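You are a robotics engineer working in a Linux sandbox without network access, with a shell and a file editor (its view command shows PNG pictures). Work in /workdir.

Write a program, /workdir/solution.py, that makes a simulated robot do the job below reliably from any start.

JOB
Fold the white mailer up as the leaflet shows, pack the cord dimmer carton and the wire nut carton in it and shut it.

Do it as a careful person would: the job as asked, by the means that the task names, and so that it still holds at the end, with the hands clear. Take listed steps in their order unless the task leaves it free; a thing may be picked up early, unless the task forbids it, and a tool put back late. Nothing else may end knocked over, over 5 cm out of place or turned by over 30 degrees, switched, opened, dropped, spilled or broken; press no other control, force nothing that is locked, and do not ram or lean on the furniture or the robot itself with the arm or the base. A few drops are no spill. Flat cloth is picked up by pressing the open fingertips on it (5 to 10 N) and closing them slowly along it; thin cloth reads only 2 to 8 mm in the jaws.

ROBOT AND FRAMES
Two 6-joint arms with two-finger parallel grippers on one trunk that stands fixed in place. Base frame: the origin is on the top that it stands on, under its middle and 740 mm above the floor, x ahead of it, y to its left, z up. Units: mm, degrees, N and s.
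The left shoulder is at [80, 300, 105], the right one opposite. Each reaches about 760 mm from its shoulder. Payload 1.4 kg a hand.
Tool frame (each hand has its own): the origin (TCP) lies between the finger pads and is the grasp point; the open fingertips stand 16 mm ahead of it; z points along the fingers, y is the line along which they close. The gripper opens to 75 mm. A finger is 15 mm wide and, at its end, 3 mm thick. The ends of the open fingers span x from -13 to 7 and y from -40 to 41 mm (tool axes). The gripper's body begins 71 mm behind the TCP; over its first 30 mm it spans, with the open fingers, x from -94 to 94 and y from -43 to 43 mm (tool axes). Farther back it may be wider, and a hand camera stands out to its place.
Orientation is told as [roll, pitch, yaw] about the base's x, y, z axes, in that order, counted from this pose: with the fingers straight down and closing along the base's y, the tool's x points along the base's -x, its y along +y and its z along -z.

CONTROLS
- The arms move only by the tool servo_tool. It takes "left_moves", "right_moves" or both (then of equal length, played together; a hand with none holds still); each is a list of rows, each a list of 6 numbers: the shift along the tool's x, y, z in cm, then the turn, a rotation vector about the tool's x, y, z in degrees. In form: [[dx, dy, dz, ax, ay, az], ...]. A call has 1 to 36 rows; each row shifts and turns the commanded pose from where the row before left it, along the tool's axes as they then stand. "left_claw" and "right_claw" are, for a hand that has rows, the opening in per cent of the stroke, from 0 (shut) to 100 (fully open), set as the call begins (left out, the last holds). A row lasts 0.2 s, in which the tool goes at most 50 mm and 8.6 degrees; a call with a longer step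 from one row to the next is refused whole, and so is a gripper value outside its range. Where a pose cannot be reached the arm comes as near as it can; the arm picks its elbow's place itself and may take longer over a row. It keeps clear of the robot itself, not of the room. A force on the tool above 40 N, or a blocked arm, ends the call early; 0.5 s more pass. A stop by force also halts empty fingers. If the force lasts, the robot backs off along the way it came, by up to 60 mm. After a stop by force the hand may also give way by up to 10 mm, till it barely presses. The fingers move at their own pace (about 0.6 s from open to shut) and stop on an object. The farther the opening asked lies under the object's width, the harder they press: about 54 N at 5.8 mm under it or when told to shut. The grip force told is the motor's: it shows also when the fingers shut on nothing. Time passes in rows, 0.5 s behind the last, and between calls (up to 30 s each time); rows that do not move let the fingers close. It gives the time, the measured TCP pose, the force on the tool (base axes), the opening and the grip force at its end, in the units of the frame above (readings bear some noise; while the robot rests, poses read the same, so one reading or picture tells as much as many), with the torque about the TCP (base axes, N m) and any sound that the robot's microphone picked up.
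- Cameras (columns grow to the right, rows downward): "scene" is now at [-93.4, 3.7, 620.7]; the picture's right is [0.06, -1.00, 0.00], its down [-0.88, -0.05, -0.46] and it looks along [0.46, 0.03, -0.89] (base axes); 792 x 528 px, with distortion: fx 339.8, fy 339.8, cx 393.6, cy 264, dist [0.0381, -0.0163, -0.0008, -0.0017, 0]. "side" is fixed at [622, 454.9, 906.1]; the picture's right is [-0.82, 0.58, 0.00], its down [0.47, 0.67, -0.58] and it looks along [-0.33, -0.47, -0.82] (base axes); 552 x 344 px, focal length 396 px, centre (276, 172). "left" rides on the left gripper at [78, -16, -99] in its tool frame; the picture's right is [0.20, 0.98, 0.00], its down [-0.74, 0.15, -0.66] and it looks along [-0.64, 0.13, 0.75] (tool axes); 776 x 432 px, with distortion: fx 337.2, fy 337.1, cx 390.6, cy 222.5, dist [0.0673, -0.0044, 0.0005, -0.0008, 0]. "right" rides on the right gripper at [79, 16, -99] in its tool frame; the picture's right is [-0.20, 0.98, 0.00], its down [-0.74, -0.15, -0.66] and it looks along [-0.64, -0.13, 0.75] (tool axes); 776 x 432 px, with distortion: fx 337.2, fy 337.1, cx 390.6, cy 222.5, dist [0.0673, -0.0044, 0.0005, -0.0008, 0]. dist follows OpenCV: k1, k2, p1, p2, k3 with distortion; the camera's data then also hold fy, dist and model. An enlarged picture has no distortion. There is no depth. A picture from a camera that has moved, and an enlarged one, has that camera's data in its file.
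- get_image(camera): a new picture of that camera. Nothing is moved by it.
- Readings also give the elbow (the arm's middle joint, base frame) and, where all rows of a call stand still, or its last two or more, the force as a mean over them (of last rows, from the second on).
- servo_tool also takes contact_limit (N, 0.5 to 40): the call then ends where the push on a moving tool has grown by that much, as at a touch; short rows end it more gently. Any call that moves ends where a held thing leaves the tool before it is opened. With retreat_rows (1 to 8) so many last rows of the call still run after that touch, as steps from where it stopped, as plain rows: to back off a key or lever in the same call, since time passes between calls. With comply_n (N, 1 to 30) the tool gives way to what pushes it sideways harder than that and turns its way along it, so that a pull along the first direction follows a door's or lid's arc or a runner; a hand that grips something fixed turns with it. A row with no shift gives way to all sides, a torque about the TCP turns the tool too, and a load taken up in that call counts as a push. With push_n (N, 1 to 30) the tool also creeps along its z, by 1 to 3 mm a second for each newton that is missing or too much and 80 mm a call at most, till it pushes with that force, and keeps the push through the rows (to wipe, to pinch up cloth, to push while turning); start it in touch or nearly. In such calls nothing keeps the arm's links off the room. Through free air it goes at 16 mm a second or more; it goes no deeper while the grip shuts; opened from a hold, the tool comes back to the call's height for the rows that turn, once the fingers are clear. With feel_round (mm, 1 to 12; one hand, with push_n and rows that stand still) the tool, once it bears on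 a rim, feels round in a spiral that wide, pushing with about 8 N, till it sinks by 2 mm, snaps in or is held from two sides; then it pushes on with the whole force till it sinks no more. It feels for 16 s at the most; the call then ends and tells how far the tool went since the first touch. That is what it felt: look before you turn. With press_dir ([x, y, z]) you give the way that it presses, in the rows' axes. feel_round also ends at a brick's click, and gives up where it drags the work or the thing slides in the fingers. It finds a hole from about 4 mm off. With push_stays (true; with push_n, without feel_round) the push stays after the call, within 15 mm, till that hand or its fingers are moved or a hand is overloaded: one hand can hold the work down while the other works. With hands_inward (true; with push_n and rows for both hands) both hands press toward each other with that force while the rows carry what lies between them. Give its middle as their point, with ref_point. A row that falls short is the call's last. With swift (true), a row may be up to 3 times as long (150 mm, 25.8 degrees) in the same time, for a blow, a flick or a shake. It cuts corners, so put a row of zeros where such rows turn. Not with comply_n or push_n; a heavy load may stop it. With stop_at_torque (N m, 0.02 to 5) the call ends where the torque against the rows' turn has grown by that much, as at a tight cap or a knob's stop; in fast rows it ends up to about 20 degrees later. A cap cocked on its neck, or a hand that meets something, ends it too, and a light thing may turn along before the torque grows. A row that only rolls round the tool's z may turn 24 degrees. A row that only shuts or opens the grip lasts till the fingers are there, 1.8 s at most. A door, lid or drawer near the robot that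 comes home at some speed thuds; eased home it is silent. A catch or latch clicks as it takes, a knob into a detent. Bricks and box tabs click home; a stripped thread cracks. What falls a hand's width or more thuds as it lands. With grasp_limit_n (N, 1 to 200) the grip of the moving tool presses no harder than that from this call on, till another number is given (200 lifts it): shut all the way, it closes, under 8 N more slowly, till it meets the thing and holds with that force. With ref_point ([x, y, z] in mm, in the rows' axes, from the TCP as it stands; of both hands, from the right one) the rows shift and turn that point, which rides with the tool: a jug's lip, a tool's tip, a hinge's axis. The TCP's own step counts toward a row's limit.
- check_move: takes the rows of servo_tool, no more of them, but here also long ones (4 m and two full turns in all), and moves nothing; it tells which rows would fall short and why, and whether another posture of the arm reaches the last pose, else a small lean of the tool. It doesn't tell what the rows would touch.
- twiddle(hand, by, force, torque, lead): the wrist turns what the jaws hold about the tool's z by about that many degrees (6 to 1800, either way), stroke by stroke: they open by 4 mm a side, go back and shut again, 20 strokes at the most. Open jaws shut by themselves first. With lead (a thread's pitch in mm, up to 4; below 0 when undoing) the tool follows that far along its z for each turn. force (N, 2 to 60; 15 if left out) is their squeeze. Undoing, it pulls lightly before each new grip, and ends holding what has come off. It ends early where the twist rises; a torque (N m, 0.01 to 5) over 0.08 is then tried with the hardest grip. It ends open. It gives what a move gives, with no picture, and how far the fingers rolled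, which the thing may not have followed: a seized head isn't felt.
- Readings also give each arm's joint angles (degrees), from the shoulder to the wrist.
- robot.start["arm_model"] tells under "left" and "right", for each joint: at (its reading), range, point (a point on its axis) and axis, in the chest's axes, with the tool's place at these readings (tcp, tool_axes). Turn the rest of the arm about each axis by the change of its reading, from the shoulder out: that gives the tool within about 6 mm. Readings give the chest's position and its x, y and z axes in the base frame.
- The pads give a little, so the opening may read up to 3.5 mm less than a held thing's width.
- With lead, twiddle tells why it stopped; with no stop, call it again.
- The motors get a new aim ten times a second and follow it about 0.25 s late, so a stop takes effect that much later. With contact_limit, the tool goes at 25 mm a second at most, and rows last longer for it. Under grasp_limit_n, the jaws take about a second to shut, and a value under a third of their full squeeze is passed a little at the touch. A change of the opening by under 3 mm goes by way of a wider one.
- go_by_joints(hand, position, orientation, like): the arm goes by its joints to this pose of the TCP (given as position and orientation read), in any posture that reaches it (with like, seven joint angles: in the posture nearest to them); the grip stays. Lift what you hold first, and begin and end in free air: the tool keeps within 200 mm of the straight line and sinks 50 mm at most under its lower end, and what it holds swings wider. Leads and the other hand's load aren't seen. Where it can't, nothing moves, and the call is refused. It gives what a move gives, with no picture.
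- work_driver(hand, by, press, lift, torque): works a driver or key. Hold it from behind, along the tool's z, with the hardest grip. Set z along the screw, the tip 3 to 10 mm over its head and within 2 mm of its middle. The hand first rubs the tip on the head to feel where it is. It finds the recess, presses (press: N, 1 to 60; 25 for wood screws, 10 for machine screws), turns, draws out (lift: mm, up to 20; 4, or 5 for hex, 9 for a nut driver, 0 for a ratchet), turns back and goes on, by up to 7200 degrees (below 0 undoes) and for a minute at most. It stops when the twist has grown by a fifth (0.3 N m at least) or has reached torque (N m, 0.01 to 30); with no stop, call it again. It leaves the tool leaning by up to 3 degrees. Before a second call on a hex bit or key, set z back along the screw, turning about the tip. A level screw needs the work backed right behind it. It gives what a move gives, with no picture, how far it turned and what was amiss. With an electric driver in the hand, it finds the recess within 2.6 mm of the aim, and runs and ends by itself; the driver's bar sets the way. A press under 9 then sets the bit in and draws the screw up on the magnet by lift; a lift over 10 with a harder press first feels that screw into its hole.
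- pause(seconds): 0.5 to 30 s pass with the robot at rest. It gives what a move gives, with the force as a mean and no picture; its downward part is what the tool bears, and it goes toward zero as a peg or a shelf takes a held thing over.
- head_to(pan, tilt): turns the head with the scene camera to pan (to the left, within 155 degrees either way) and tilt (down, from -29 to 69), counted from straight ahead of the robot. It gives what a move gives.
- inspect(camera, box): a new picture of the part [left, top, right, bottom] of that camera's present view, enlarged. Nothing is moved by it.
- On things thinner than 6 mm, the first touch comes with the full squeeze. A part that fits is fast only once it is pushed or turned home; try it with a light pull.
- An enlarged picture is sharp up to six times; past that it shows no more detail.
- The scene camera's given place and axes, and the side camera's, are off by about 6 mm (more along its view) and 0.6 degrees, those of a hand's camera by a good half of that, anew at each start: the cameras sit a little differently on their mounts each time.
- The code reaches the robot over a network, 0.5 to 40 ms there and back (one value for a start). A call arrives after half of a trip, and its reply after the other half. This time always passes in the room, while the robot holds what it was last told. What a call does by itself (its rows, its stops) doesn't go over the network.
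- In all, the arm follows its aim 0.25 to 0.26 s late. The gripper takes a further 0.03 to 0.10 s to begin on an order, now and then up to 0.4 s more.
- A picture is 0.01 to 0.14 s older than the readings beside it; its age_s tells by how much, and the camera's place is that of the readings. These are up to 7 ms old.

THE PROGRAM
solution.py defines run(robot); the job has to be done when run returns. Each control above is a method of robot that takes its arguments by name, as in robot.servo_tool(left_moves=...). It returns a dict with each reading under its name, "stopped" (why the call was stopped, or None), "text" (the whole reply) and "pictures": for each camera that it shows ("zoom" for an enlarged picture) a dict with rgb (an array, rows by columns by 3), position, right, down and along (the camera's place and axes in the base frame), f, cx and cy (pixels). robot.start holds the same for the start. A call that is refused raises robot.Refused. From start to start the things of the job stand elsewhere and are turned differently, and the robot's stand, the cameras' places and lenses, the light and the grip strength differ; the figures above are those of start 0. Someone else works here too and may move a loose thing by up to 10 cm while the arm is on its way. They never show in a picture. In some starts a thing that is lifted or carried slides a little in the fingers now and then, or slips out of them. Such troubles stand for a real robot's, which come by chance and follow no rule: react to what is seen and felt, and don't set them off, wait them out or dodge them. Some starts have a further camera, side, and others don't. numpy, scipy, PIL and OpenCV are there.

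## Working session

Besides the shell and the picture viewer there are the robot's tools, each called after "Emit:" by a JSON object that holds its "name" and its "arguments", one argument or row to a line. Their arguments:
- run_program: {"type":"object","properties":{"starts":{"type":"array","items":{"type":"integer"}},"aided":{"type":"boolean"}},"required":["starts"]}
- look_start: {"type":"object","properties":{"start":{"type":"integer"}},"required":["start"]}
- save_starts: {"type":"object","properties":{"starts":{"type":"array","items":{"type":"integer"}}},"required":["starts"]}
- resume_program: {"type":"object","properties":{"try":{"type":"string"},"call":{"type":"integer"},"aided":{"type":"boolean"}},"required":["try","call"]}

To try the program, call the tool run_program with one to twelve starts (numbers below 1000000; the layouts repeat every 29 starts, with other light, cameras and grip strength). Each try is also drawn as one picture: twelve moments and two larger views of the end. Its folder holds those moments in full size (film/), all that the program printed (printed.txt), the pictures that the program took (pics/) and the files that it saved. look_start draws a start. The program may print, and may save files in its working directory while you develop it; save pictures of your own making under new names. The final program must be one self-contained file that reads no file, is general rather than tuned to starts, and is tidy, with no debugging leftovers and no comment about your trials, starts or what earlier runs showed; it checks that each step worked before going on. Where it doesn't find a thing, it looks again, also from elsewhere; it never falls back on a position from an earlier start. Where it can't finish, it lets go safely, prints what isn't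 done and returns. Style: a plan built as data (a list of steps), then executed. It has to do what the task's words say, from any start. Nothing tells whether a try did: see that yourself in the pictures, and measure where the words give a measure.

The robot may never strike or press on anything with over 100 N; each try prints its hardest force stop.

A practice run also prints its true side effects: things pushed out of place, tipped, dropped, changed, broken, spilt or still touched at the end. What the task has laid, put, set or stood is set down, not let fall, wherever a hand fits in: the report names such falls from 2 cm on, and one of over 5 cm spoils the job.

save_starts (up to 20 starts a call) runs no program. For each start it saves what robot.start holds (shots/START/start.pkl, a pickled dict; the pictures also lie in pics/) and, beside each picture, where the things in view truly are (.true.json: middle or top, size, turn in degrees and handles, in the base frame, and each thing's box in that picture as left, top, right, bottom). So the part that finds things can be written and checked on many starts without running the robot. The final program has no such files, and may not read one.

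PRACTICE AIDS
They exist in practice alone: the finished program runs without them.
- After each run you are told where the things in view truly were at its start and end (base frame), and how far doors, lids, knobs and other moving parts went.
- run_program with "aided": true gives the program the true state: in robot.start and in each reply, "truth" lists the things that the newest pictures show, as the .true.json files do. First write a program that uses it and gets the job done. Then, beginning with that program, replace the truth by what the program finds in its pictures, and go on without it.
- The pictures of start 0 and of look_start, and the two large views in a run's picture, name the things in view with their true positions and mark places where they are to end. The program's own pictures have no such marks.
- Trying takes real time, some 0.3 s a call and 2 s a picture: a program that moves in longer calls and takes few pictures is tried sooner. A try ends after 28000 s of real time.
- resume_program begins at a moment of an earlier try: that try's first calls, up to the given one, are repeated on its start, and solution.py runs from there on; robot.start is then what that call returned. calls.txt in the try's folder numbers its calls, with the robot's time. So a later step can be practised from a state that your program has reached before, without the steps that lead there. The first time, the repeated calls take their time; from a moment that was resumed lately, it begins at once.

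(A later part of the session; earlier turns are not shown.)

```bash
cd /workdir && for s in 3 32; do echo == $s; sed -n '/STEP 9 /,$p' runs/095_start$s/log.txt | grep -v "job.grip(hand, 75)\|job.grip(hand, 0) \|withdraw\|self.go\|LOOK\|self.park" | sed 's/M(.*//; s/array//g' | cut -c1-140 | head -48; done
```

```text
== 3
STEP 9 bring the cord dimmer carton within reach t=253.2
   TEXT hardest press of base, trunk or arm so far: 54 N
 256.0 job.park(swung)                        r [-135 -254  149] lag[ 1  0 -1] F1 w30.1 
   TEXT hardest press of base, trunk or arm so far: 54 N
   TEXT hardest press of base, trunk or arm so far: 54 N
   TEXT hardest press of base, trunk or arm so far: 54 N
 267.0 job.reach({hand: raised(T, 40)})       r [ 323 -283   60] lag[ 1 -1 -1] F2 w0.0 
   TEXT hardest press of base, trunk or arm so far: 54 N
 268.1 job.go(hand, raised(T, 8), T, mm=16)   r [ 322 -283   23] lag[ 0 -1  2] F1 w0.0 
   MOVED cord dimmer carton [732.0, -126.0, 9.0] [688.0, -176.0, 9.0] -39.0 180
   TEXT hardest press of base, trunk or arm so far: 54 N
 270.5 job.go(hand, arm.loaded(T, -10 * Z), * r [ 210 -268    2] lag[28 -4 25] F8 w0.0 
   TEXT hardest press of base, trunk or arm so far: 54 N
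 271.9 job.go(hand, path[-1], raised(path[-1] r [ 223 -271   59] lag[ 0  0 -2] F0 w0.0 
   TEXT hardest press of base, trunk or arm so far: 54 N
   TEXT hardest press of base, trunk or arm so far: 54 N
 276.9 job.reach({hand: raised(place @ grip,  r [ 234 -273   59] lag[ 0  1 -1] F4 w75.0 
  SPOT right cord (([ 693., -176.,    0.]), 145) (([ 685., -183.,    9.]), -39.0)
   TEXT hardest press of base, trunk or arm so far: 54 N
   TEXT hardest press of base, trunk or arm so far: 54 N
   TEXT hardest press of base, trunk or arm so far: 54 N
 285.4 job.reach({hand: raised(T, 40)})       r [ 269 -300   64] lag[-2  0  2] F1 w0.0 
   TEXT hardest press of base, trunk or arm so far: 54 N
 286.6 job.go(hand, raised(T, 8), T, mm=16)   r [ 271 -301   24] lag[ 1 -1  1] F1 w0.0 
   TEXT hardest press of base, trunk or arm so far: 54 N
 288.9 job.go(hand, arm.loaded(T, -10 * Z), * r [ 157 -284    4] lag[27 -4 20] F6 w0.0 
   TEXT hardest press of base, trunk or arm so far: 54 N
 290.3 job.go(hand, path[-1], raised(path[-1] r [ 171 -289   62] lag[ 0  0 -1] F2 w0.0 
   TEXT hardest press of base, trunk or arm so far: 54 N
   TEXT hardest press of base, trunk or arm so far: 54 N
 296.5 job.reach({hand: raised(place @ grip,  r [ 183 -291   59] lag[ 0  0 -1] F2 w75.0 
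  SPOT right cord (([ 701., -186.,    0.]), 136) (([ 685., -183.,    9.]), -39.0)
   TEXT hardest press of base, trunk or arm so far: 54 N
   TEXT hardest press of base, trunk or arm so far: 54 N
   TEXT hardest press of base, trunk or arm so far: 54 N
 303.1 job.reach({hand: raised(T, 40)})       r [ 279 -308   61] lag[ 1  1 -2] F2 w0.0 
   TEXT hardest press of base, trunk or arm so far: 54 N
 304.2 job.go(hand, raised(T, 8), T, mm=16)   r [ 279 -310   24] lag[ 1 -1  1] F2 w0.0 
   TEXT hardest press of base, trunk or arm so far: 54 N
 306.6 job.go(hand, arm.loaded(T, -10 * Z), * r [ 163 -293    4] lag[26 -5 20] F6 w0.0 
   TEXT hardest press of base, trunk or arm so far: 54 N
 308.0 job.go(hand, path[-1], raised(path[-1] r [ 181 -297   62] lag[ 2  1 -1] F1 w0.0 
   TEXT hardest press of base, trunk or arm so far: 54 N
   TEXT hardest press of base, trunk or arm so far: 54 N
   TEXT hardest press of base, trunk or arm so far: 54 N
  SAY bring the cord dimmer carton within reach: the cord dimmer carton is not in the fingers; trying again
  SPOT scene cord (([ 690., -184.,    0.]), 141) (([ 683., -185.,    9.]), -39.0)
   TEXT hardest press of base, trunk or arm so far: 54 N
== 32
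STEP 9 bring the cord dimmer carton within reach t=232.9
 235.7 job.park(swung)                        r [-143 -257  151] lag[-1 -2  1] F1 w30.2 
 246.7 job.reach({hand: raised(T, 40)})       r [ 319 -280   63] lag[0 0 2] F2 w0.0 
 247.9 job.go(hand, raised(T, 8), T, mm=16)   r [ 318 -280   24] lag[0 0 3] F1 w0.0 
   MOVED cord dimmer carton [732.0, -126.0, 9.0] [688.0, -180.0, 9.0] -38.0 180
 250.2 job.go(hand, arm.loaded(T, -10 * Z), * r [ 200 -264    0] lag[22 -2 22] F6 w0.0 
 251.5 job.go(hand, path[-1], raised(path[-1] r [ 219 -267   60] lag[ 0  2 -1] F1 w0.0 
 259.2 job.reach({hand: raised(T, 40)})       r [ 219 -267   65] lag[0 2 3] F3 w0.0 
 260.4 job.go(hand, raised(T, 8), T, mm=16)   r [ 219 -269   26] lag[0 1 3] F1 w0.0 
 262.7 job.go(hand, arm.loaded(T, -10 * Z), * r [ 106 -221    2] lag[17 -3 14] F4 w0.0 
 264.0 job.go(hand, path[-1], raised(path[-1] r [ 128 -225   64] lag[-1  1  1] F1 w0.0 
 268.1 job.reach({hand: raised(place @ grip,  r [ 158 -254   62] lag[1 2 2] F4 w74.6 
  SPOT right cord None (([ 684., -187.,    9.]), -38.0)
  SAY bring the cord dimmer carton within reach: the cord dimmer carton is gone; trying again
  SPOT scene cord (([ 696., -183.,    0.]), 141) (([ 684., -187.,    9.]), -38.0)
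 276.3 job.park(swung)                        r [-262 -363  151] lag[ 1 -2  1] F1 w74.6 
 278.1 job.park(swung)                        r [-144 -255  151] lag[-1 -1  1] F1 w74.6 
 288.4 job.reach({hand: raised(T, 40)})       r [ 263 -302   64] lag[-2  3  2] F3 w0.0 
 289.1 ANCHOR                                 r [ 266 -305   64] lag[0 0 1] F3 w0.0 
 290.2 job.go(hand, raised(T, 8), T, mm=16)   r [ 265 -306   24] lag[-1  0  2] F1 w0.0 
 292.7 job.go(hand, arm.loaded(T, -10 * Z), * r [ 146 -289    1] lag[20 -4 17] F6 w0.0 
 294.1 job.go(hand, path[-1], raised(path[-1] r [ 167 -293   61] lag[ 0  1 -1] F2 w0.0 
 299.9 job.reach({hand: raised(place @ grip,  r [ 186 -311   60] lag[1 1 0] F4 w75.0 
  SPOT right cord (([ 702., -179.,    0.]), 139) (([ 684., -187.,    9.]), -38.0)
 305.7 job.reach({hand: raised(T, 40)})       r [ 274 -305   62] lag[ 0 -1 -1] F2 w0.0 
 306.8 job.go(hand, raised(T, 8), T, mm=16)   r [ 274 -304   24] lag[0 0 1] F2 w0.0 
 309.2 job.go(hand, arm.loaded(T, -10 * Z), * r [ 156 -288    1] lag[22 -4 17] F6 w0.0 
 310.5 job.go(hand, path[-1], raised(path[-1] r [ 173 -294   61] lag[-2 -1 -1] F1 w0.0 
 316.5 job.reach({hand: raised(place @ grip,  r [ 186 -297   60] lag[ 0 -1  0] F3 w75.0 
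  SPOT right cord (([ 690., -180.,    0.]), 141) (([ 683., -188.,    9.]), -38.0)
 324.7 job.reach({hand: raised(T, 40)})       r [ 260 -302   63] lag[-2 -2  1] F1 w0.0 
 325.8 job.go(hand, raised(T, 8), T, mm=16)   r [ 263 -301   24] lag[ 0 -1  1] F1 w0.0 
 328.2 job.go(hand, arm.loaded(T, -10 * Z), * r [ 143 -284    1] lag[22 -4 17] F5 w0.0 
 329.5 job.go(hand, path[-1], raised(path[-1] r [ 164 -289   63] lag[1 0 1] F2 w0.0 
  SAY bring the cord dimmer carton within reach: the cord dimmer carton is not in the fingers; trying again
  SPOT scene cord (([ 693., -186.,    0.]), 141) (([ 681., -189.,    9.]), -38.0)
 337.2 job.park(swung)                        r [-262 -362  150] lag[ 1 -2  0] F1 w25.9 
 339.0 job.park(swung)                        r [-142 -256  151] lag[ 0 -2  1] F1 w25.9 
 349.5 job.reach({hand: raised(T, 40)})       r [ 261 -308   65] lag[-1 -1  3] F2 w0.0 
 350.6 job.go(hand, raised(T, 8), T, mm=16)   r [ 263 -308   26] lag[ 1 -1  4] F1 w0.0 
 353.0 job.go(hand, arm.loaded(T, -10 * Z), * r [ 144 -291    1] lag[22 -5 17] F6 w0.0 
 354.3 job.go(hand, path[-1], raised(path[-1] r [ 162 -295   63] lag[-1  1  1] F1 w0.0 
 360.4 job.reach({hand: raised(place @ grip,  r [ 183 -314   61] lag[ 1 -1  1] F1 w74.9 
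  SPOT right cord (([ 689., -184.,    0.]), 139) (([ 680., -190.,    9.]), -38.0)
 366.4 job.reach({hand: raised(T, 40)})       r [ 261 -304   62] lag[ 0 -1  0] F2 w0.0 
 367.6 job.go(hand, raised(T, 8), T, mm=16)   r [ 261 -303   25] lag[ 0 -1  3] F2 w0.0 
 369.9 job.go(hand, arm.loaded(T, -10 * Z), * r [ 141 -286    1] lag[21 -4 17] F5 w0.0 
 371.2 job.go(hand, path[-1], raised(path[-1] r [ 162 -293   62] lag[ 1 -1 -1] F1 w0.0 
```

```bash
cd /workdir && ls && ls bak | tail -20 && wc -l src/*.py bak/solution_091.py && cat dev/stop.py && cat src/g_stand.py
```

```text
__pycache__
bak
dev
mk.sh
pics
runs
shots
show.py
solution.py
src
src_ctx6
src_v1
start0
state
dev_092.py
solution_086.py
solution_091.py
src_086
src_090
   243 src/a_geom.py
   175 src/b_rig.py
    52 src/c_card.py
   250 src/d_see.py
    81 src/e_cal.py
   177 src/f_job.py
   269 src/g_ready.py
   113 src/g_stand.py
   305 src/h_fold.py
   175 src/i_shut.py
    66 src/j_plan.py
  1755 bak/solution_091.py
  3661 total
PLAN[:] = PLAN[:3] + [PLAN[-1], Step('away again', slide_stand_away)] + PLAN[3:7] + PLAN[8:10]


# ---------------------------------------------------------------- the leaflet's stand
# Its frame lies under the middle of its foot, x along its face and away from the robot. Its back is to the wall.
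# Poses are given for a stand on the left; `sided` mirrors them for one on the right.

STAND = np.array([210, 96.5, 133])
SLOPE = rot(X, -27) @ Z
FOOT = block((-STAND[0], STAND[0]), (-STAND[1], STAND[1]), [0])
EDGE_GRIPS = [pointing((along, 12 - STAND[1], 0) + 262 * SLOPE, SLOPE - lean * X, -SLOPE) for along, lean in ((-60, 0.55), (-165, 1.6))]
BEYOND_THE_WORK = 590


def on_face(along, up):
    return np.array([(u, -STAND[1], 0) + v * SLOPE for u in along for v in up])


def spot_stand(job, view, hand, place, radius):
    """The pose of the stand near `place`, if the picture shows it there."""
    def mean(image, points, places):
        points = np.einsum('nij,mj->nmi', places[:, :3], np.insert(points, 3, 1, axis=1)) * [1, SIDE[hand], 1]
        return sample(image, view.project(points)).mean(1)

    white = (2 * view.card() - 1) * view.free
    for points, _ in card_faces(job.angles):
        cv2.fillConvexPoly(white, view.project(apply(job.box, points)).astype('i4'), 0)
    for step, count in ((20, radius // 20), (8, 3), (3, 3)):
        along, up = np.linspace(step - 210, 210 - step, 13), np.linspace(step, 297 - step, 9)
        rim, around = (np.vstack([on_face(along, (-d, 297 + d)), on_face((-210 - d, 210 + d), up)]) for d in (-step, step))
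        shifts = step * np.arange(-count, count + 1)
        places = np.array([flat(x, y, 0) @ place @ flat(0, 0, yaw * step / 4)
                           for x, y, yaw in itertools.product(shifts, shifts, range(-5, 6))])
        inside = mean(white, on_face(along, up), places)
        best = np.argmax(inside + mean(white, rim, places) - mean(white, around, places))
        place = places[best]
    on_table = mean(view.bare(), block(along, [-STAND[1] - 20], [0]), place[None])[0]
    job.dbg = inside[best], on_table
    return place if inside[best] > 0.3 and on_table > 0.5 else None


def slide_stand(job, goal, tolerance):
    """Pinches the stand's top edge and slides the stand to `goal`, stroke by stroke. The hand stays above it."""
    def has_room(T):
        return min(arm.room(T), arm.room(backed(T, 80)), backed(T, 80)[0, 3] - 270) > 4

    hand = job.stand.hand
    arm = job.arm[hand]
    for _ in range(5):
        place = spot_stand(job, job.view(), hand, job.stand.place, 120)
        if place is None:
            raise Trouble('the leaflet is not seen')
        job.stand = job.stand._replace(place=place)
        if np.less(gap(place, goal), (tolerance, 8)).all():
            return
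        path = [place] + line(place, goal, 15, 2)
        stroke = max((list(itertools.takewhile(has_room, (sided(hand, K @ grip) for K in path))) for grip in EDGE_GRIPS), key=len)
        if len(stroke) < 2:
            break
        above, arm.hemmed_in = backed(stroke[0], 80), True
        job.travel({hand: pose((0, job.goal(hand)[1, 3] - above[1, 3], 0)) @ above}, {hand: 75})
        job.go(hand, above, stroke[0], mm=20)
        try:
            job.grip(hand, 0)
            if job.width(hand) > 0.5:
                job.play({hand: stroke}, strict=True)
        finally:
            job.stand = job.stand._replace(place=level(sided(hand, job.now(hand) @ inv(stroke[0])) @ place))
            job.grip(hand, 75)
            job.go(hand, backed(job.goal(hand), 80), mm=20)
    raise Trouble('the leaflet cannot be slid to its place')


def slide_stand_away(job):
    """If the leaflet stands before an arm, slides it away along the wall behind it, which the arm then keeps off."""
    view = job.view()
    for hand, arm in job.arm.items():
        place = None if job.stand else spot_stand(job, view, hand, flat(420, 240, 0), 200)
        if place is not None:
            job.stand, job.aside = Stand(hand, place, place), flat(0, -SIDE[hand] * 30, 0)
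            job.map_table(view)
            wall = MAP_STEP * np.nonzero(job.table_top()[::SIDE[hand]].any(1))[0].max() - MAP_SPAN
            arm.solids, arm.hemmed_in = [((0, SIDE[hand] * (wall + 500), 0), (2000, 500, 2000))], True
    if job.stand:
        hand = job.stand.hand
        slide_stand(job, flat(BEYOND_THE_WORK + STAND[0], apply(job.stand.own_place, FOOT)[:, 1].max() - STAND[1], 0), 45)
        job.arm[hand].solids.append((sided(hand, job.stand.place)[:3, 3] + STAND[2] * Z, STAND))
        job.arm[hand].hemmed_in = False


def push_box_aside(job):
    """Pushes the shut box off the place where the leaflet stood."""
    if not job.stand:
        return
    hand, front = job.stand.hand, apply(job.stand.own_place, FOOT)[:, 1].min()
    for _ in range(3):
        overlap = sided(hand, job.box)[1, 3] + 92 - front
        if overlap < -20:
            return
        beside, touch, pushed = (job.on(hand, poking((0, y, 25), Y, leaning(90, 35, 180))) for y in (112, 92, 52 - overlap))
        job.reach({hand: raised(beside, 65)}, {hand: 0})
        job.confirm()
        job.go(hand, beside)
        job.go(hand, touch, pushed, backed(pushed, 70), mm=10)
        job.box = pushed @ inv(touch) @ job.box
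        job.park()
        job.look()
    raise Trouble('the box is in the way of the leaflet')


def slide_stand_back(job):
    if job.stand:
        del job.arm[job.stand.hand].solids[1:]
        slide_stand(job, job.stand.own_place, 20)
```

```bash
cd /workdir && cat src/g_ready.py src/j_plan.py
```

```text
# ---------------------------------------------------------------- getting ready

WORK = flat(280, 0, 30)
EASY_REACH = 500


def find_blank(job):
    for pan, tilt in ((0, 62), (35, 55), (-35, 55)):
        job.reply = job.robot.head_to(pan=pan, tilt=tilt)
        view = job.view()
        score, job.box = search(view, view.card(), card_faces({}), flat(250, 50, 0), range(0, 360, 6), 380, 6)
        if score > 0.4 and view.bare().mean() > 0.08:
            break
    else:
        raise Trouble('the flat mailer is not seen')
    if gap(job.box, WORK)[0] > 340:
        raise Stuck('the mailer does not lie where both hands can work on it')
    if pan:
        job.reply = job.robot.head_to(pan=0, tilt=62)
    for hand in SIDE:
        job.anchor(hand)


def calibrate(job, count):
    """Takes pictures of the blank until `count` from each hand agree, and fits the robot's errors to them."""
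    calibration = job.calibration
    job.park(45)
    calibration.blanks.append([*job.box[:2, 3], yaw_of(job.box)])
    if not calibration.add(job.close_view()):
        raise Trouble('the blank is not well seen')
    agree = calibration.solve()
    for hand in SIDE:
        kept, blank = len(calibration.sightings), flat(*calibration.blanks[-1])
        for T in viewpoints(job.arm[hand], job.arm[OTHER[hand]], blank, count + 2 - agree[hand], len(calibration.blanks)):
            job.travel({hand: T})
            calibration.add(job.view(hand))
        job.park(45)
        job.box = blank
        job.look()
        if np.greater(gap(job.box, blank), (4, 1.2)).any():
            del calibration.sightings[kept:]
            raise Trouble('the mailer was moved')
        agree = calibration.solve()
    job.wide.pose = calibration.camera(*job.wide.sight)
    if min(agree[hand] for hand in SIDE) < 0.6 * count or not agree['scene']:
        raise Trouble('too few pictures agree')


def survey(job):
    """Maps the table top and chooses a place for the box where all of its floor is borne."""
    for swung in (45, 0):
        job.park(swung)
        job.map_table(job.view())
    column, row = map_cells((0, 0))
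    job.table_edge = MAP_STEP * (job.table_top()[row, column:].sum() - 0.5)
    job.home = job.aside @ flat(min(job.table_edge - 58, 285), 0, 180)
    if job.home[0, 3] < 235:
        raise Trouble('the table is too narrow')


def least_under(distances, name, places):
    """For each place of a carton, the least of the map's distances under it."""
    length, width, _ = CARTONS[name].size
    outline = block(np.linspace(-length, length, 5) / 2, np.linspace(-width, width, 3) / 2, [0])
    cells = np.clip(map_cells([apply(place, outline) for place in places]), 0, len(distances) - 1)
    return distances[cells[..., 1], cells[..., 0]].min(1)


def bare_room(job, name, place):
    """For each cell of the table's map, how far it is from the table's edge and from things other than this carton."""
    bare = cv2.medianBlur((job.bare | ~job.seen).astype('u1'), 5)
    cv2.circle(bare, map_cells(place[:3, 3]).tolist(), int(CARTONS[name].size[0] / 2 + 25) // MAP_STEP, 1, -1)
    for arm in job.arm.values():
        cv2.rectangle(bare, *map_cells([arm.foot - PLATE, arm.foot + PLATE]).tolist(), 0, -1)
    return cv2.distanceTransform(bare & job.table_top(), cv2.DIST_L2, 5) * MAP_STEP


def carton_grips(shift=0, skew=0, lean=0):
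    """The two poses, against a carton, of a hand that holds it across its width."""
    return [flat(shift, 0, skew) @ tool((0, 0, 5), s * X, (lean, 0)) for s in (1, -1)]


def grip_room(arm, T):
    """The room that the hand has at this grip, above it and on its way to the box."""
    room = min(arm.room(T), arm.room(raised(T, 55)))
    way = arm.along(raised(T, 25), sided(arm.hand, tool((290, 260, 30), Y))) if room > 0 else []
    return min([room] + [8 + arm.room(P) for P in way])


def choose_grip(job, hand, name, place):
    """The plainest grip that the arm can get to, if any, and whether it is straight: not askew, leaning or off the middle."""
    ways = itertools.product(np.linspace(-0.3, 0.3, 5) * CARTONS[name].size[0], (0, -30, 30), (0, -12, 12, -22, 22))
    for way in sorted(ways, key=lambda way: np.abs(way).sum()):
        for grip in sorted(carton_grips(*way), key=lambda grip: -grip_room(job.arm[hand], place @ grip)):
            T, above = place @ grip, raised(place @ grip, 55)
            down = line(above, raised(T, -2), 12)
            if job.arm[hand].room(T) > -15 and job.clears_box(down) and job.can_follow(hand, job.route(hand, above) + down):
                return grip, np.allclose(way, 0)
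    return None, False


def draw_out(job, hand, name, place):
    """Draws a carton that lies too near or too far for any grip into the open, under a fingertip. Gives its new place."""
    arm, (length, width, height), shut = job.arm[hand], CARTONS[name].size, np.vstack(hand_parts(0))
    ways = list(itertools.product((60, 100), range(0, 360, 20)))
    goals = [pose(mm * toward(azimuth)) @ place for mm, azimuth in ways]
    merits = [min(margin, 12) * 4 + min(25, max(grip_room(arm, goal @ grip) for grip in carton_grips()))
              - max(np.linalg.norm(goal[:3, 3] - arm.foot) - EASY_REACH, 0) / 2
              for goal, margin in zip(goals, least_under(bare_room(job, name, place), name, goals))]
    points = apply(place, block((15 - length / 2, length / 2 - 15), (15 - width / 2, width / 2 - 15), [height]))
    for k in np.argsort(merits)[::-1][:4]:
        mm, azimuth = ways[k]
        touches = [poking(point, Z, leaning(azimuth, tilt, spin))
                   for point in points for tilt in (20, 35, 50) for spin in range(0, 360, 30)]
        for T in sorted((T for T in touches if apply(T, shut)[:, 2].min() > height - 1), key=arm.room, reverse=True)[:10]:
            path = line(T, pose(mm * toward(azimuth)) @ T, 15)
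            if job.can_follow(hand, job.route(hand, raised(T, 40)) + [raised(P, -4) for P in [T] + path]):
                job.reach({hand: raised(T, 40)})
                job.go(hand, raised(T, 8), T, mm=16)
                job.go(hand, arm.loaded(T, -10 * Z), *[arm.loaded(P, 3 * toward(azimuth) - 10 * Z) for P in path])
                job.go(hand, path[-1], raised(path[-1], 40))
                return goals[k]
    raise Trouble('the arm cannot get at the %s' % name)


def by_nearness(place):
    return sorted(SIDE, key=lambda hand: -SIDE[hand] * place[1, 3])


def take(job, hand, name, place):
    """Grips a carton, after a look from close by. Gives the grip and whether that is straight."""
    for _ in range(5):
        job.grip(hand, 75)
        grip, straight = choose_grip(job, hand, name, place)
        if grip is None:
            job.grip(hand, 0)
            place = draw_out(job, hand, name, place)
            continue
        job.reach({hand: raised(place @ grip, 55)})
        seen = job.spot(job.view(hand), name, place, 130)
        if seen is None:
            raise Trouble('the %s is gone' % name)
        seen = min(seen, seen @ HALF_TURN, key=lambda T: gap(place, T)[1])
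        there, place = np.less(gap(place, seen), (20, 15)).all(), seen
        if there and job.can_follow(hand, [raised(place @ grip, z) for z in (35, 25, 12, 0)]):
            job.go(hand, raised(place @ grip, 35), raised(place @ grip, 22), mm=20)
            job.lower(hand, place @ grip)
            job.grip(hand, 0, 22)
            if -5 < job.width(hand) - CARTONS[name].size[1] < (5 if straight else 22):
                return grip, straight
            break
    raise Trouble('the %s is not in the fingers' % name)


def carrying_way(job, hand, goals, height):
    """A way at this height to the first of the goals that the arm can get to, or None."""
    arm, lifted = job.arm[hand], raised(job.goal(hand), height)
    ways = ([lifted] + arm.along(lifted, raised(T, height), bulge) for T in goals if arm.room(T) > 5 for bulge in (0, 50, 100))
    return next((way for way in ways if min(map(arm.room, way)) > -15 and job.clears_box(way[1:])
                 and job.can_follow(hand, way + [raised(way[-1], -height)])), None)


def set_down(job, name, hand, grip, spots):
    """Carries the held carton to the first of the spots that the arm can get to, and lets go of it there."""
    way = carrying_way(job, hand, (spot @ K @ grip for spot in spots for K in (np.eye(4), HALF_TURN)), 16)
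    if way is None:
        raise Trouble('there is no free place for the %s' % name)
    goal = raised(way[-1], -16)
    job.play({hand: way}, strict=True)
    job.lower(hand, raised(goal, -1))
    job.grip(hand, job.width(hand) + 14)
    job.go(hand, raised(goal, 55))
    job.cartons[name] = level(goal @ inv(grip))


def needed_room(job):
    """For each cell of the table's map, how far it is from where the blank or a hand will pass."""
    free = np.ones(job.seen.shape, 'u1')
    for K in [job.box] + line(job.box, WORK, 15, 4):
        for points, _ in card_faces({}):
            cv2.fillConvexPoly(free, map_cells(apply(K, points)), 0)
    for middle in (job.home[:2, 3], (310, 0)):
        cv2.circle(free, map_cells(middle).tolist(), 230 // MAP_STEP, 0, -1)
    cv2.fillConvexPoly(free, cv2.convexHull(map_cells(apply(job.home, block((-45, 30), (-275, 275), [0])))), 0)
    return cv2.distanceTransform(free, cv2.DIST_L2, 5) * MAP_STEP


def free_places(job, arm, name, place):
    """Places for a carton that are out of the way and from which it can be taken again, the best first."""
    grid = itertools.product(range(-30, 460, 10), range(120, 560, 10), range(0, 180, 15))
    spots = np.array([flat(x, y * SIDE[arm.hand], yaw) for x, y, yaw in grid if x < 330 or y > 300 and x < job.table_edge - 100])
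    margins = least_under(np.minimum(bare_room(job, name, place), needed_room(job)), name, spots)
    merits = np.minimum(margins, 30) - np.linalg.norm(spots[:, :3, 3] - place[:3, 3], axis=1) / 40
    return (spots[k] for k in np.argsort(-merits)
            if margins[k] > 6 and any(grip_room(arm, spots[k] @ grip) > 12 for grip in carton_grips()))


def put_aside(job, name, place):
    for hand in by_nearness(place):
        spots = list(itertools.islice(free_places(job, job.arm[hand], name, place), 150))
        if spots:
            grip, _ = take(job, hand, name, place)
            set_down(job, name, hand, grip, spots)
            return
    raise Trouble('there is no free place for the %s' % name)


def clear_away(job, name):
    """Moves a carton aside if it lies in the way of the folding."""
    place = job.find_carton(name)
    if least_under(needed_room(job), name, [place]) > 12:
        job.cartons[name] = place
    else:
        put_aside(job, name, place)


def bring_near(job, name):
    """Fetches a carton that lies far out, before the box hides it."""
    place = job.find_carton(name)
    if np.linalg.norm(place[:3, 3] - job.arm[by_nearness(place)[0]].foot) < EASY_REACH:
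        job.cartons[name] = place
    else:
        survey(job)
        put_aside(job, name, place)


def press_points(job, path):
    """For both hands, a pose on the blank that has room all along its path; None if there is no such pair."""
    stages, options = path[::max(1, len(path) // 3)] + path[-1:], {}
    points = (0, 118), (0, 180), (82, 108), (85, 55), (-85, 108), (-85, 55), (-170, 55), (-245, -30)
    for hand, arm in job.arm.items():
        options[hand] = []
        for point, spin in itertools.product(points, range(0, 360, 30)):
            T = sided(hand, tool((*point, 3), toward(spin)))
            room = min(arm.room(P) for P in [K @ T for K in stages] + [raised(K @ T, 50) for K in (path[0], path[-1])])
            if room > 0 and (path[-1] @ T)[0, 3] < min(job.table_edge - 15, 345):
                options[hand].append((min(room, 25) - abs(spin - 180) / 40 - abs(point[0]) / 40, T))
    pairs = [(a + b, {'left': A, 'right': B}) for (a, A), (b, B) in itertools.product(*options.values())
             if cdist(apply(A, HAND), apply(B, HAND)).min() > 100 and gap(A, B)[0] > 200]
    return max(pairs, key=lambda pair: pair[0], default=(0, None))[1]


def draw_blank(job):
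    """Draws the blank under both hands' fingertips to where it is folded; by stages, if they cannot follow it all the way."""
    for _ in range(6):
        job.look()
        if np.less(gap(job.box, WORK), (14, 5)).all():
            return
        way = [job.box] + line(job.box, WORK, 12, 3)
        for stages in (1, 2, 3):
            path = way[:len(way) // stages + 1]
            holds = press_points(job, path)
            if holds:
                break
        else:
            raise Trouble('the hands cannot both reach the blank')
        job.reach({h: raised(job.box @ T, 50) for h, T in holds.items()}, {h: 30 for h in SIDE})
        job.confirm()
        job.go_both({h: raised(job.box @ T, 8) for h, T in holds.items()})
        job.go_both({h: raised(job.box @ T, -3.5) for h, T in holds.items()}, mm=6)
        sink = {h: np.clip(3.5 + (16 - job.reply[h + '_ft_force'][2]) / 4, 1.5, 6) for h in SIDE}
        job.steer({h: [raised(K @ T, -sink[h]) for K in path] for h, T in holds.items()}, (1, 1, 0))
        job.box = path[-1]
        job.go_both({h: raised(job.box @ T, -sink[h]) for h, T in holds.items()})
        job.go_both({h: raised(job.box @ T, 50) for h, T in holds.items()})
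        job.park(45)
    raise Trouble('the blank does not follow the fingers')


# ---------------------------------------------------------------- the plan

# `creases` tells for each crease that the step changes its expected angle and the least one that will do.
Step = namedtuple('Step', 'what action arguments creases', defaults=((), {}))
PLAN = [
    Step('find the flat mailer', find_blank),
    Step('slide the leaflet out of the way', slide_stand_away),
    Step('check the arms against the cameras', calibrate, (5,)),
    Step('survey the table', survey),
    *[Step('make room by the ' + name, clear_away, (name,)) for name in CARTONS],
    Step('draw the blank between the hands', draw_blank),
    Step('check the arms at the place of work', calibrate, (12,)),
    *[Step('bring the %s within reach' % name, bring_near, (name,)) for name in CARTONS],
    Step('break the crease of the front wall', break_front_edge, (), {'front': (5, 2)}),
    Step('raise the front wall and the back wall', raise_walls, (), {'front': (67, 50), 'back': (67, 55)}),
    Step('turn the box round', turn_box, (), {'front': (67, 50), 'back': (67, 55)}),
    Step('stand the front wall upright', stand_front_wall, (),
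         {'front': (89, 83), 'left front ear': (-20, -45), 'right front ear': (-20, -45)}),
    *[Step('fold the %s %s ear in' % (hand, wall), action, (hand,), {'%s %s ear' % (hand, wall): (87, 81)})
      for hand in SIDE for wall, action in (('back', fold_back_ear), ('front', fold_front_ear))],
    *[Step('roll the %s side wall in' % hand, roll_side, (hand,),
           {'back': (84, 78), hand + ' outer': (90, 82), hand + ' top': (91, 75), hand + ' inner': (88, 75)}) for hand in SIDE],
    *[Step('pack the ' + name, pack, (name,)) for name in CARTONS],
    Step('crease the wings of the lid', crease_wings, (), {'left wing': (60, 45), 'right wing': (60, 45)}),
    *[Step('fold the %s wing square' % hand, squeeze_wing, (hand,), {hand + ' wing': (92, 85)}) for hand in SIDE],
    Step('fold the flap', fold_flap, (), {'lid': (5, -5), 'flap': (40, 25)}),
    Step('shut the lid', shut_lid, (), {'back': (91, 80), 'lid': (91, 72), 'flap': (88, 60)}),
    Step('press the lid home', press_lid, (), {'lid': (91, 85)}),
    Step('push the box off the place of the leaflet', push_box_aside),
    Step('put the leaflet back', slide_stand_back)]
ATTEMPTS = 5


def perform(job, step):
    """Does one step and sees that it worked; after a trouble it lets go, looks again and begins it anew."""
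    expected = {crease: angle for crease, (angle, _) in step.creases.items()}
    for attempt in range(1, ATTEMPTS + 1):
        try:
            bring_back(job)
            step.action(job, *step.arguments)
            if step.creases:
                job.park()
                job.look(expected)
            for crease, (_, least) in step.creases.items():
                if job.angles[crease] < least:
                    raise Trouble('the %s stands at only %.0f degrees' % (crease, job.angles[crease]))
            return
        except (Trouble, job.robot.Refused) as trouble:
            job.withdraw()
            if attempt == ATTEMPTS:
                raise Stuck(trouble)
            print('%s: %s; trying again' % (step.what, trouble))
            job.look(expected)


def run(robot):
    job = Job(robot)
    for number, step in enumerate(PLAN):
        try:
            perform(job, step)
        except (Stuck, Trouble, robot.Refused) as trouble:
            print('Stopped: %s.\nNot done: %s.' % (trouble, '; '.join(s.what for s in PLAN[number:])))
            return
    print('The mailer is folded, packed and shut.')
```

```bash
cd /workdir && cat src/f_job.py src/b_rig.py
```

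```text
# ---------------------------------------------------------------- the robot at its work

Carton = namedtuple('Carton', 'colour size level')
CARTONS = {'cord dimmer carton': Carton('blue', (110, 50, 18), 3), 'wire nut carton': Carton('red', (75, 48, 18), 21)}
Stand = namedtuple('Stand', 'hand own_place place')
HALF_TURN = flat(0, 0, 180)
MAP_CENTRE, MAP_SPAN, MAP_STEP = np.array([150, 0, 0]), 750, 5


def map_cells(points):
    """The columns and rows of these points in the map of the table."""
    return np.round((np.asarray(points)[..., :2] - MAP_CENTRE[:2] + MAP_SPAN) / MAP_STEP).astype('i4')


class Job(Rig):
    """The robot, with what it knows of the mailer, the cartons and the free table top."""

    def __init__(self, robot):
        super().__init__(robot)
        self.calibration = Calibration(self.arm)
        self.box, self.angles = flat(250, 50, 0), Counter()
        self.seen, self.bare = np.zeros((2,) + (2 * MAP_SPAN // MAP_STEP + 1,) * 2, bool)
        self.wide, self.cartons, self.stand = None, {}, None
        self.table_edge, self.home, self.aside = None, None, np.eye(4)

    def on(self, hand, T):
        """A pose for the left hand at the turned box, or its mirror image for the right one, in the base frame."""
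        return self.box @ HALF_TURN @ sided(hand, T)

    def route(self, hand, T):
        """A way through free air, where need be by way of a parking pose."""
        arm = self.arm[hand]
        routes = [[self.goal(hand)] + [arm.parking(swung) for swung in by] + [T] for by in ((), (0,), (45,))]
        routes = [sum(map(arm.between, stops, stops[1:]), stops[:1]) for stops in routes]
        return max(routes, key=lambda route: min(arm.clearance(route), 0))[1:]

    def clears_box(self, path):
        """Whether an open hand on this path keeps clear of the parts of the mailer that stand up."""
        points = each(placed_panels(self.box, self.angles)[RIMS[0]], RIMS[1])
        points = np.insert(points[points[:, 2] > 10], 3, 1, axis=1).T
        return all(((planes @ inv(T) @ points).max(0) > 8).all() for T in path for planes in HAND_HULLS)

    def reach(self, targets, widths=None, **options):
        self.play({hand: self.route(hand, T) for hand, T in targets.items()}, widths, **options)
        for hand in targets:
            if np.greater(gap(read_pose(self.reply, hand), self.aim[hand]), (4, 1.2)).any():
                self.anchor(hand)

    def park(self, swung=0):
        targets = {h: arm.parking(swung) for h, arm in self.arm.items()
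                   if not arm.hemmed_in and gap(self.goal(h), arm.parking(swung))[0] > 15}
        try:
            self.reach(targets)
        except Trouble:
            for hand, T in targets.items():
                self.anchor(hand, T)

    def withdraw(self):
        """Lets go of whatever is held and takes the hands away from the work."""
        for hand in SIDE:
            T = self.now(hand)
            if T[2, 3] < 140:
                with suppress(Trouble):
                    self.go(hand, T, width=max(self.width(hand) + 8, 26), grasp_limit_n=200)
                    ways = [backed(T, 70), raised(backed(T, 35), 40), raised(T, 60), backed(T, 35)]
                    self.go(hand, next((way for way in ways if self.can_follow(hand, line(T, way, 15))), T), mm=15)
        self.park()

    def view(self, camera='scene', points=None):
        """A new picture; one of the scene is enlarged on the points, if any are given."""
        if points is None:
            picture = self.robot.get_image(camera=camera)['pictures'][camera]
        else:
            uv, size = self.wide.project(points), np.array(self.wide.rgb.shape[1::-1])
            half = min((np.ptp(uv, axis=0) / size).max() + 0.05, 0.98) * size / 2
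            middle = np.clip((uv.min(0) + uv.max(0)) / 2, half, size - half)
            box = np.r_[middle - half, middle + half].astype(int).tolist()
            picture = self.robot.inspect(camera=camera, box=box)['pictures']['zoom']
        view = View(picture, self.reply, camera)
        view.pose = self.calibration.camera(*view.sight)
        if camera == 'scene' and points is None:
            self.wide = view
        return view

    def map_table(self, view):
        self.seen |= view.from_above(view.free, MAP_CENTRE, MAP_SPAN, MAP_STEP) > 0.5
        self.bare |= view.from_above(view.bare(), MAP_CENTRE, MAP_SPAN, MAP_STEP) > 0.5

    def table_top(self):
        """The cells of the map that lie within the table's outline."""
        bare = cv2.morphologyEx(self.bare.astype('u1'), cv2.MORPH_OPEN, np.ones((5, 5)))
        return cv2.fillConvexPoly(np.zeros_like(bare), cv2.convexHull(cv2.findNonZero(bare)), 1)

    def close_view(self):
        return self.view(points=np.vstack([apply(self.box, points) for points, _ in card_faces(self.angles)]))

    def measure(self, view, expected):
        """Fits the mailer's pose and creases to the picture; tells whether it is well seen."""
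        def state(x):
            return view.pose, box @ flat(*x[:3]), Counter({**angles, **{c: angles[c] + d for c, d in zip(free, x[3:])}})

        angles, fits = Counter({**self.angles, **expected}), []
        box = shift_onto_edges(view, self.box, angles, 120, 6, range(-28, 29, 4), below=70, every=3)
        box = shift_onto_edges(view, box, angles, 8, 2, range(-3, 4), below=70)
        for wall in ('back', 'front'):
            if angles[wall] and wall not in expected:
                angles[wall] = fold_onto_edges(view, box, angles, wall, angles[wall] - 10, angles[wall] + 10)
        change = {crease: angle - self.angles[crease] for crease, angle in expected.items()}
        for share in (1, 0.5, 0):
            fit = Counter({**angles, **{crease: self.angles[crease] + share * d for crease, d in change.items()}})
            for crease, d in change.items():
                span = 12 + abs(d) * min(share, 1 - share)
                fit[crease] = fold_onto_edges(view, box, fit, crease, fit[crease] - span, fit[crease] + span)
            fits.append(fit)
        angles = max(fits, key=lambda fit: edge_match(view, box, fit, 2)[0])
        free = [crease for crease in PANELS if crease in expected or angles[crease]]
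        spread = [6 if crease in (*expected, 'front', 'back') else 0.6 for crease in free]
        x, _, on_edge = trace(view, state, [5, 5, 2] + spread, (3, 2.5, 2.5))
        seen = on_edge.sum() > 0.5 * len(on_edge) + 20
        self.box, self.angles = state(x)[1], state(x)[2] if seen else self.angles
        return seen

    def look(self, expected=()):
        """Finds how the mailer lies and how far its creases are folded, given those that are expected to have changed."""
        expected, last = dict(expected), self.box
        for swung in (0, 0, 45, 45):
            before = self.box
            if self.measure(self.close_view(), expected) and gap(before, self.box)[0] < 30:
                return
            if gap(before, self.box)[0] < 30 or swung:
                self.park(45)
                self.box = shift_onto_edges(self.view(), last, {**self.angles, **expected}, 160, 8, range(0, 360, 6), every=4)
        self.box = last
        raise Trouble('the mailer is not seen')

    def confirm(self):
        """Makes sure, just before touching it, that the mailer still lies where it was seen."""
        view = self.close_view()
        found = shift_onto_edges(view, self.box, self.angles, 120, 6, range(-28, 29, 4), every=4)
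        found = shift_onto_edges(view, found, self.angles, 8, 2, range(-3, 4))
        here, there = (edge_match(view, box, self.angles, 3)[0] for box in (self.box, found))
        if np.greater(gap(self.box, found), (6, 2.5)).any() and there > here + 25:
            raise Trouble('the mailer was moved')

    def spot(self, view, name, guess, radius):
        """The pose of a carton near `guess`, if the picture shows it there."""
        colour, (length, width, height), _ = CARTONS[name]
        likeness, faces = view.tinted(colour), carton_faces(length, width, height)
        _, place = search(view, likeness, faces, guess, range(0, 360, 15), radius, 4, 12)
        fits = [search(view, likeness, faces, T, range(-12, 13, 2), 6, 1.5, 12)
                for T in (place, place @ flat(0, 0.2 * width, 180))]
        stripe = block(np.linspace(-0.4, 0.4, 9) * length, [-0.4 * width], [height])
        whiteness = [sample(view.rgb.min(2), view.project(apply(T, stripe))[None]).mean() for _, T in fits]
        return fits[np.argmax(whiteness)][1] if max(fits[0][0], fits[1][0]) > 0.1 else None

    def find_carton(self, name):
        """Where a carton was left; else looks for it from the head, with the arms here and there, then from the hands."""
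        if name in self.cartons:
            return self.cartons.pop(name)
        for swung in (0, 45):
            self.park(swung)
            place = self.spot(self.view(), name, flat(*MAP_CENTRE[:2], 0), 720)
            if place is not None:
                return place
        for hand, swung in itertools.product(SIDE, (25, 50, 0, 75)):
            T = sided(hand, turn((60, 300, 0), Z, swung) @ placed((280, 300, 150), leaning(180, 15, 240)))
            if self.arm[hand].room(T) < 0:
                continue
            self.reach({hand: T}, {hand: 75})
            view = self.view(hand)
            self.map_table(view)
            place = self.spot(view, name, level(T), 300)
            if place is not None:
                return place
        raise Trouble('the %s is not seen' % name)


# ---------------------------------------------------------------- driving the arms

TIP = (1, 0, 16)


def rows_through(aims):
    return [(untwist(inv(A) @ B) * [.1, .1, .1, 1, 1, 1]).tolist() for A, B in zip(aims, aims[1:])]


class Rig:
    """The robot, commanded in true poses."""

    def __init__(self, robot):
        self.robot, self.reply = robot, robot.start
        self.arm = {h: Arm(h) for h in SIDE}
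        self.aim = {h: read_pose(self.reply, h) for h in SIDE}
        self.clicks = 0

    def now(self, hand):
        return self.arm[hand].true(read_pose(self.reply, hand))

    def goal(self, hand):
        return self.arm[hand].true(self.aim[hand])

    def width(self, hand):
        return self.reply[hand + '_width']

    def can_follow(self, hand, path):
        """Asks the robot whether the arm would get along this path without meeting itself."""
        aims = [self.arm[hand].reading(T) for T in path[::-1 - len(path) // 36][::-1]]
        return (min(map(self.arm[hand].margin, path)) > 0.5
                and 'fall short' not in self.robot.check_move(**{hand + '_moves': rows_through([self.aim[hand]] + aims)})['text'])

    def play(self, paths, widths=None, strict=False, **options):
        """Runs one list of poses for each hand. Unless it is strict, the move goes on
        where card leaves the fingers, and once after a stop by force."""
        rows, stops = {}, 0
        for hand, path in paths.items():
            aims = [self.aim[hand]] + [self.arm[hand].reading(self.arm[hand].within(T)) for T in path]
            rows[hand] = [T for A, B in zip(aims, aims[1:]) for T in line(A, B, 49, 8.55)]
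        while any(rows.values()):
            count, call = min(36, max(len(r) for r in rows.values())), dict(options)
            for hand, aims in rows.items():
                rows[hand] = aims = aims + (aims[-1:] or [self.aim[hand]]) * (count - len(aims))
                call[hand + '_moves'] = rows_through([self.aim[hand]] + aims[:count])
                if widths and hand in widths:
                    call[hand + '_claw'] = float(np.clip(widths[hand] / 0.75, 0, 100))
            self.reply = self.robot.servo_tool(**call)
            options.pop('grasp_limit_n', None)
            stop, short = self.reply['stopped'], 'out of reach' in self.reply['text']
            if stop:
                rows = {hand: rows.get(hand, [self.aim[hand]] * count) for hand in SIDE}
            for hand, aims in rows.items():
                self.aim[hand] = read_pose(self.reply, hand) if stop or short else aims[count - 1]
            self.clicks += 'click' in self.reply['text']
            if short:
                raise Trouble('an arm fell short of its pose')
            if not stop:
                rows = {hand: aims[count:] for hand, aims in rows.items()}
                continue
            stops += 1
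            if strict or stops > (3 if 'left the tool' in stop else 1):
                raise Trouble(stop)
            row = re.search(r'row (\d+)', stop)
            k = min(int(row[1]), count) - 1 if row else count - 1
            rows = {hand: line(self.aim[hand], aims[k], 10) + aims[k + 1:] for hand, aims in rows.items()}

    def go(self, hand, *poses, width=None, mm=30, deg=7, **options):
        """Moves one hand straight through the poses."""
        path = [self.goal(hand)]
        for T in poses:
            path += line(path[-1], T, mm, deg)
        self.play({hand: path[1:]}, None if width is None else {hand: width}, **options)

    def lower(self, hand, T):
        """Goes down to T gently. A touch on the last few millimetres is as it should be."""
        try:
            self.go(hand, T, strict=True, contact_limit=20)
        except Trouble:
            if gap(self.now(hand), T)[0] > 7:
                raise

    def grip(self, hand, width, force=200, rows=3):
        self.play({hand: [self.goal(hand)] * rows}, {hand: width}, grasp_limit_n=force)

    def go_both(self, targets, widths=None, mm=30, deg=7):
        """Moves the hands straight to their poses, at the same time."""
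        self.play({h: line(self.goal(h), T, mm, deg) for h, T in targets.items()}, widths)

    def travel(self, targets, widths=None):
        """Moves the hands through free air, joint by joint."""
        self.play({h: self.arm[h].between(self.goal(h), T) for h, T in targets.items()}, widths)

    def anchor(self, hand, goal=None):
        """Tells the arm its aim (or a new goal) outright, so that no error of the steps before stays in it."""
        T = self.aim[hand] if goal is None else self.arm[hand].reading(goal)
        angles = Rotation.from_matrix(T[:3, :3] @ np.diag([-1., 1., -1.])).as_euler('xyz', degrees=True)
        self.reply = self.robot.go_by_joints(hand=hand, position=T[:3, 3].tolist(), orientation=angles.tolist(),
                                             like=np.ravel(self.reply[hand + '_joint angles']).tolist())
        self.aim[hand] = T

    def steer(self, paths, axes=(1, 1, 1), rows=4, rounds=3, most=30):
        """Follows the paths against a load: along `axes`, what the tips trail by is added to the aim."""
        lead = {h: np.zeros(3) for h in paths}
        count = max(len(p) for p in paths.values())
        for first in range(0, count + rounds * rows, rows):
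            parts = {h: p[first:first + rows] or p[-1:] for h, p in paths.items()}
            self.play({h: [pose(lead[h]) @ T for T in part] for h, part in parts.items()})
            trail = {h: (apply(part[-1], TIP) - apply(self.now(h), TIP)) * axes for h, part in parts.items()}
            worst = max(np.linalg.norm(t) for t in trail.values())
            if first + rows >= count and worst < 1.2:
                break
            for hand in paths:
                lead[hand] += trail[hand]
                lead[hand] *= min(1, most / (np.linalg.norm(lead[hand]) + 1e-9))
        return worst

    def wait(self, seconds):
        self.reply = self.robot.pause(seconds=seconds)


def tool(point, side, lean=(0, 0), at=TIP):
    """The tool pose that has its point `at` on `point`, its x toward `side`, and leans toward x and y."""
    z = -unit([np.tan(np.radians(lean[0])), np.tan(np.radians(lean[1])), 1])
    x = unit(np.asarray(side, float) - z * (z @ side))
    R = np.column_stack([x, np.cross(z, x), z])
    return pose(np.asarray(point, float) - R @ at, R)


def toward(azimuth):
    return np.array([np.cos(np.radians(azimuth)), np.sin(np.radians(azimuth)), 0])


def leaning(azimuth, tilt, spin):
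    """The axes of a tool that stands with its x toward `spin` and is then leant toward `azimuth`."""
    return rot(toward(azimuth + 90), tilt) @ np.column_stack([toward(spin), toward(spin - 90), -Z])


def placed(point, R, at=TIP):
    return pose(np.asarray(point, float) - R @ at, R)


def pointing(point, back, side):
    """The tool with its tip on `point`, its wrist toward `back` and its x toward `side`."""
    z = -unit(back)
    x = unit(np.asarray(side, float) - z * (z @ side))
    return placed(point, np.column_stack([x, np.cross(z, x), z]))


def poking(point, normal, R):
    """The shut tool with its tip against a face at `point`."""
    tip = np.array([(x, y, 16) for x in (-4, 7) for y in (-2, 2)]) @ R.T
    middle = tip.mean(0)
    return pose(point - middle + normal * ((middle - tip) @ normal).max(), R)


def backed(T, mm):
    return T @ pose((0, 0, -mm))


def sided(hand, T):
    """A pose of the left hand, or its mirror image for the right one."""
    mirror = np.diag([1., SIDE[hand], 1, 1])
    return mirror @ T @ mirror


def level(T):
    return flat(T[0, 3], T[1, 3], yaw_of(T))


def parked(hand, swung=0):
    """A pose in which the arm leaves the work in view; it can be swung outward about its foot."""
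    return sided(hand, turn((60, 300, 0), Z, swung) @ placed((270, 300, 150), leaning(180, 30, 120)))
```

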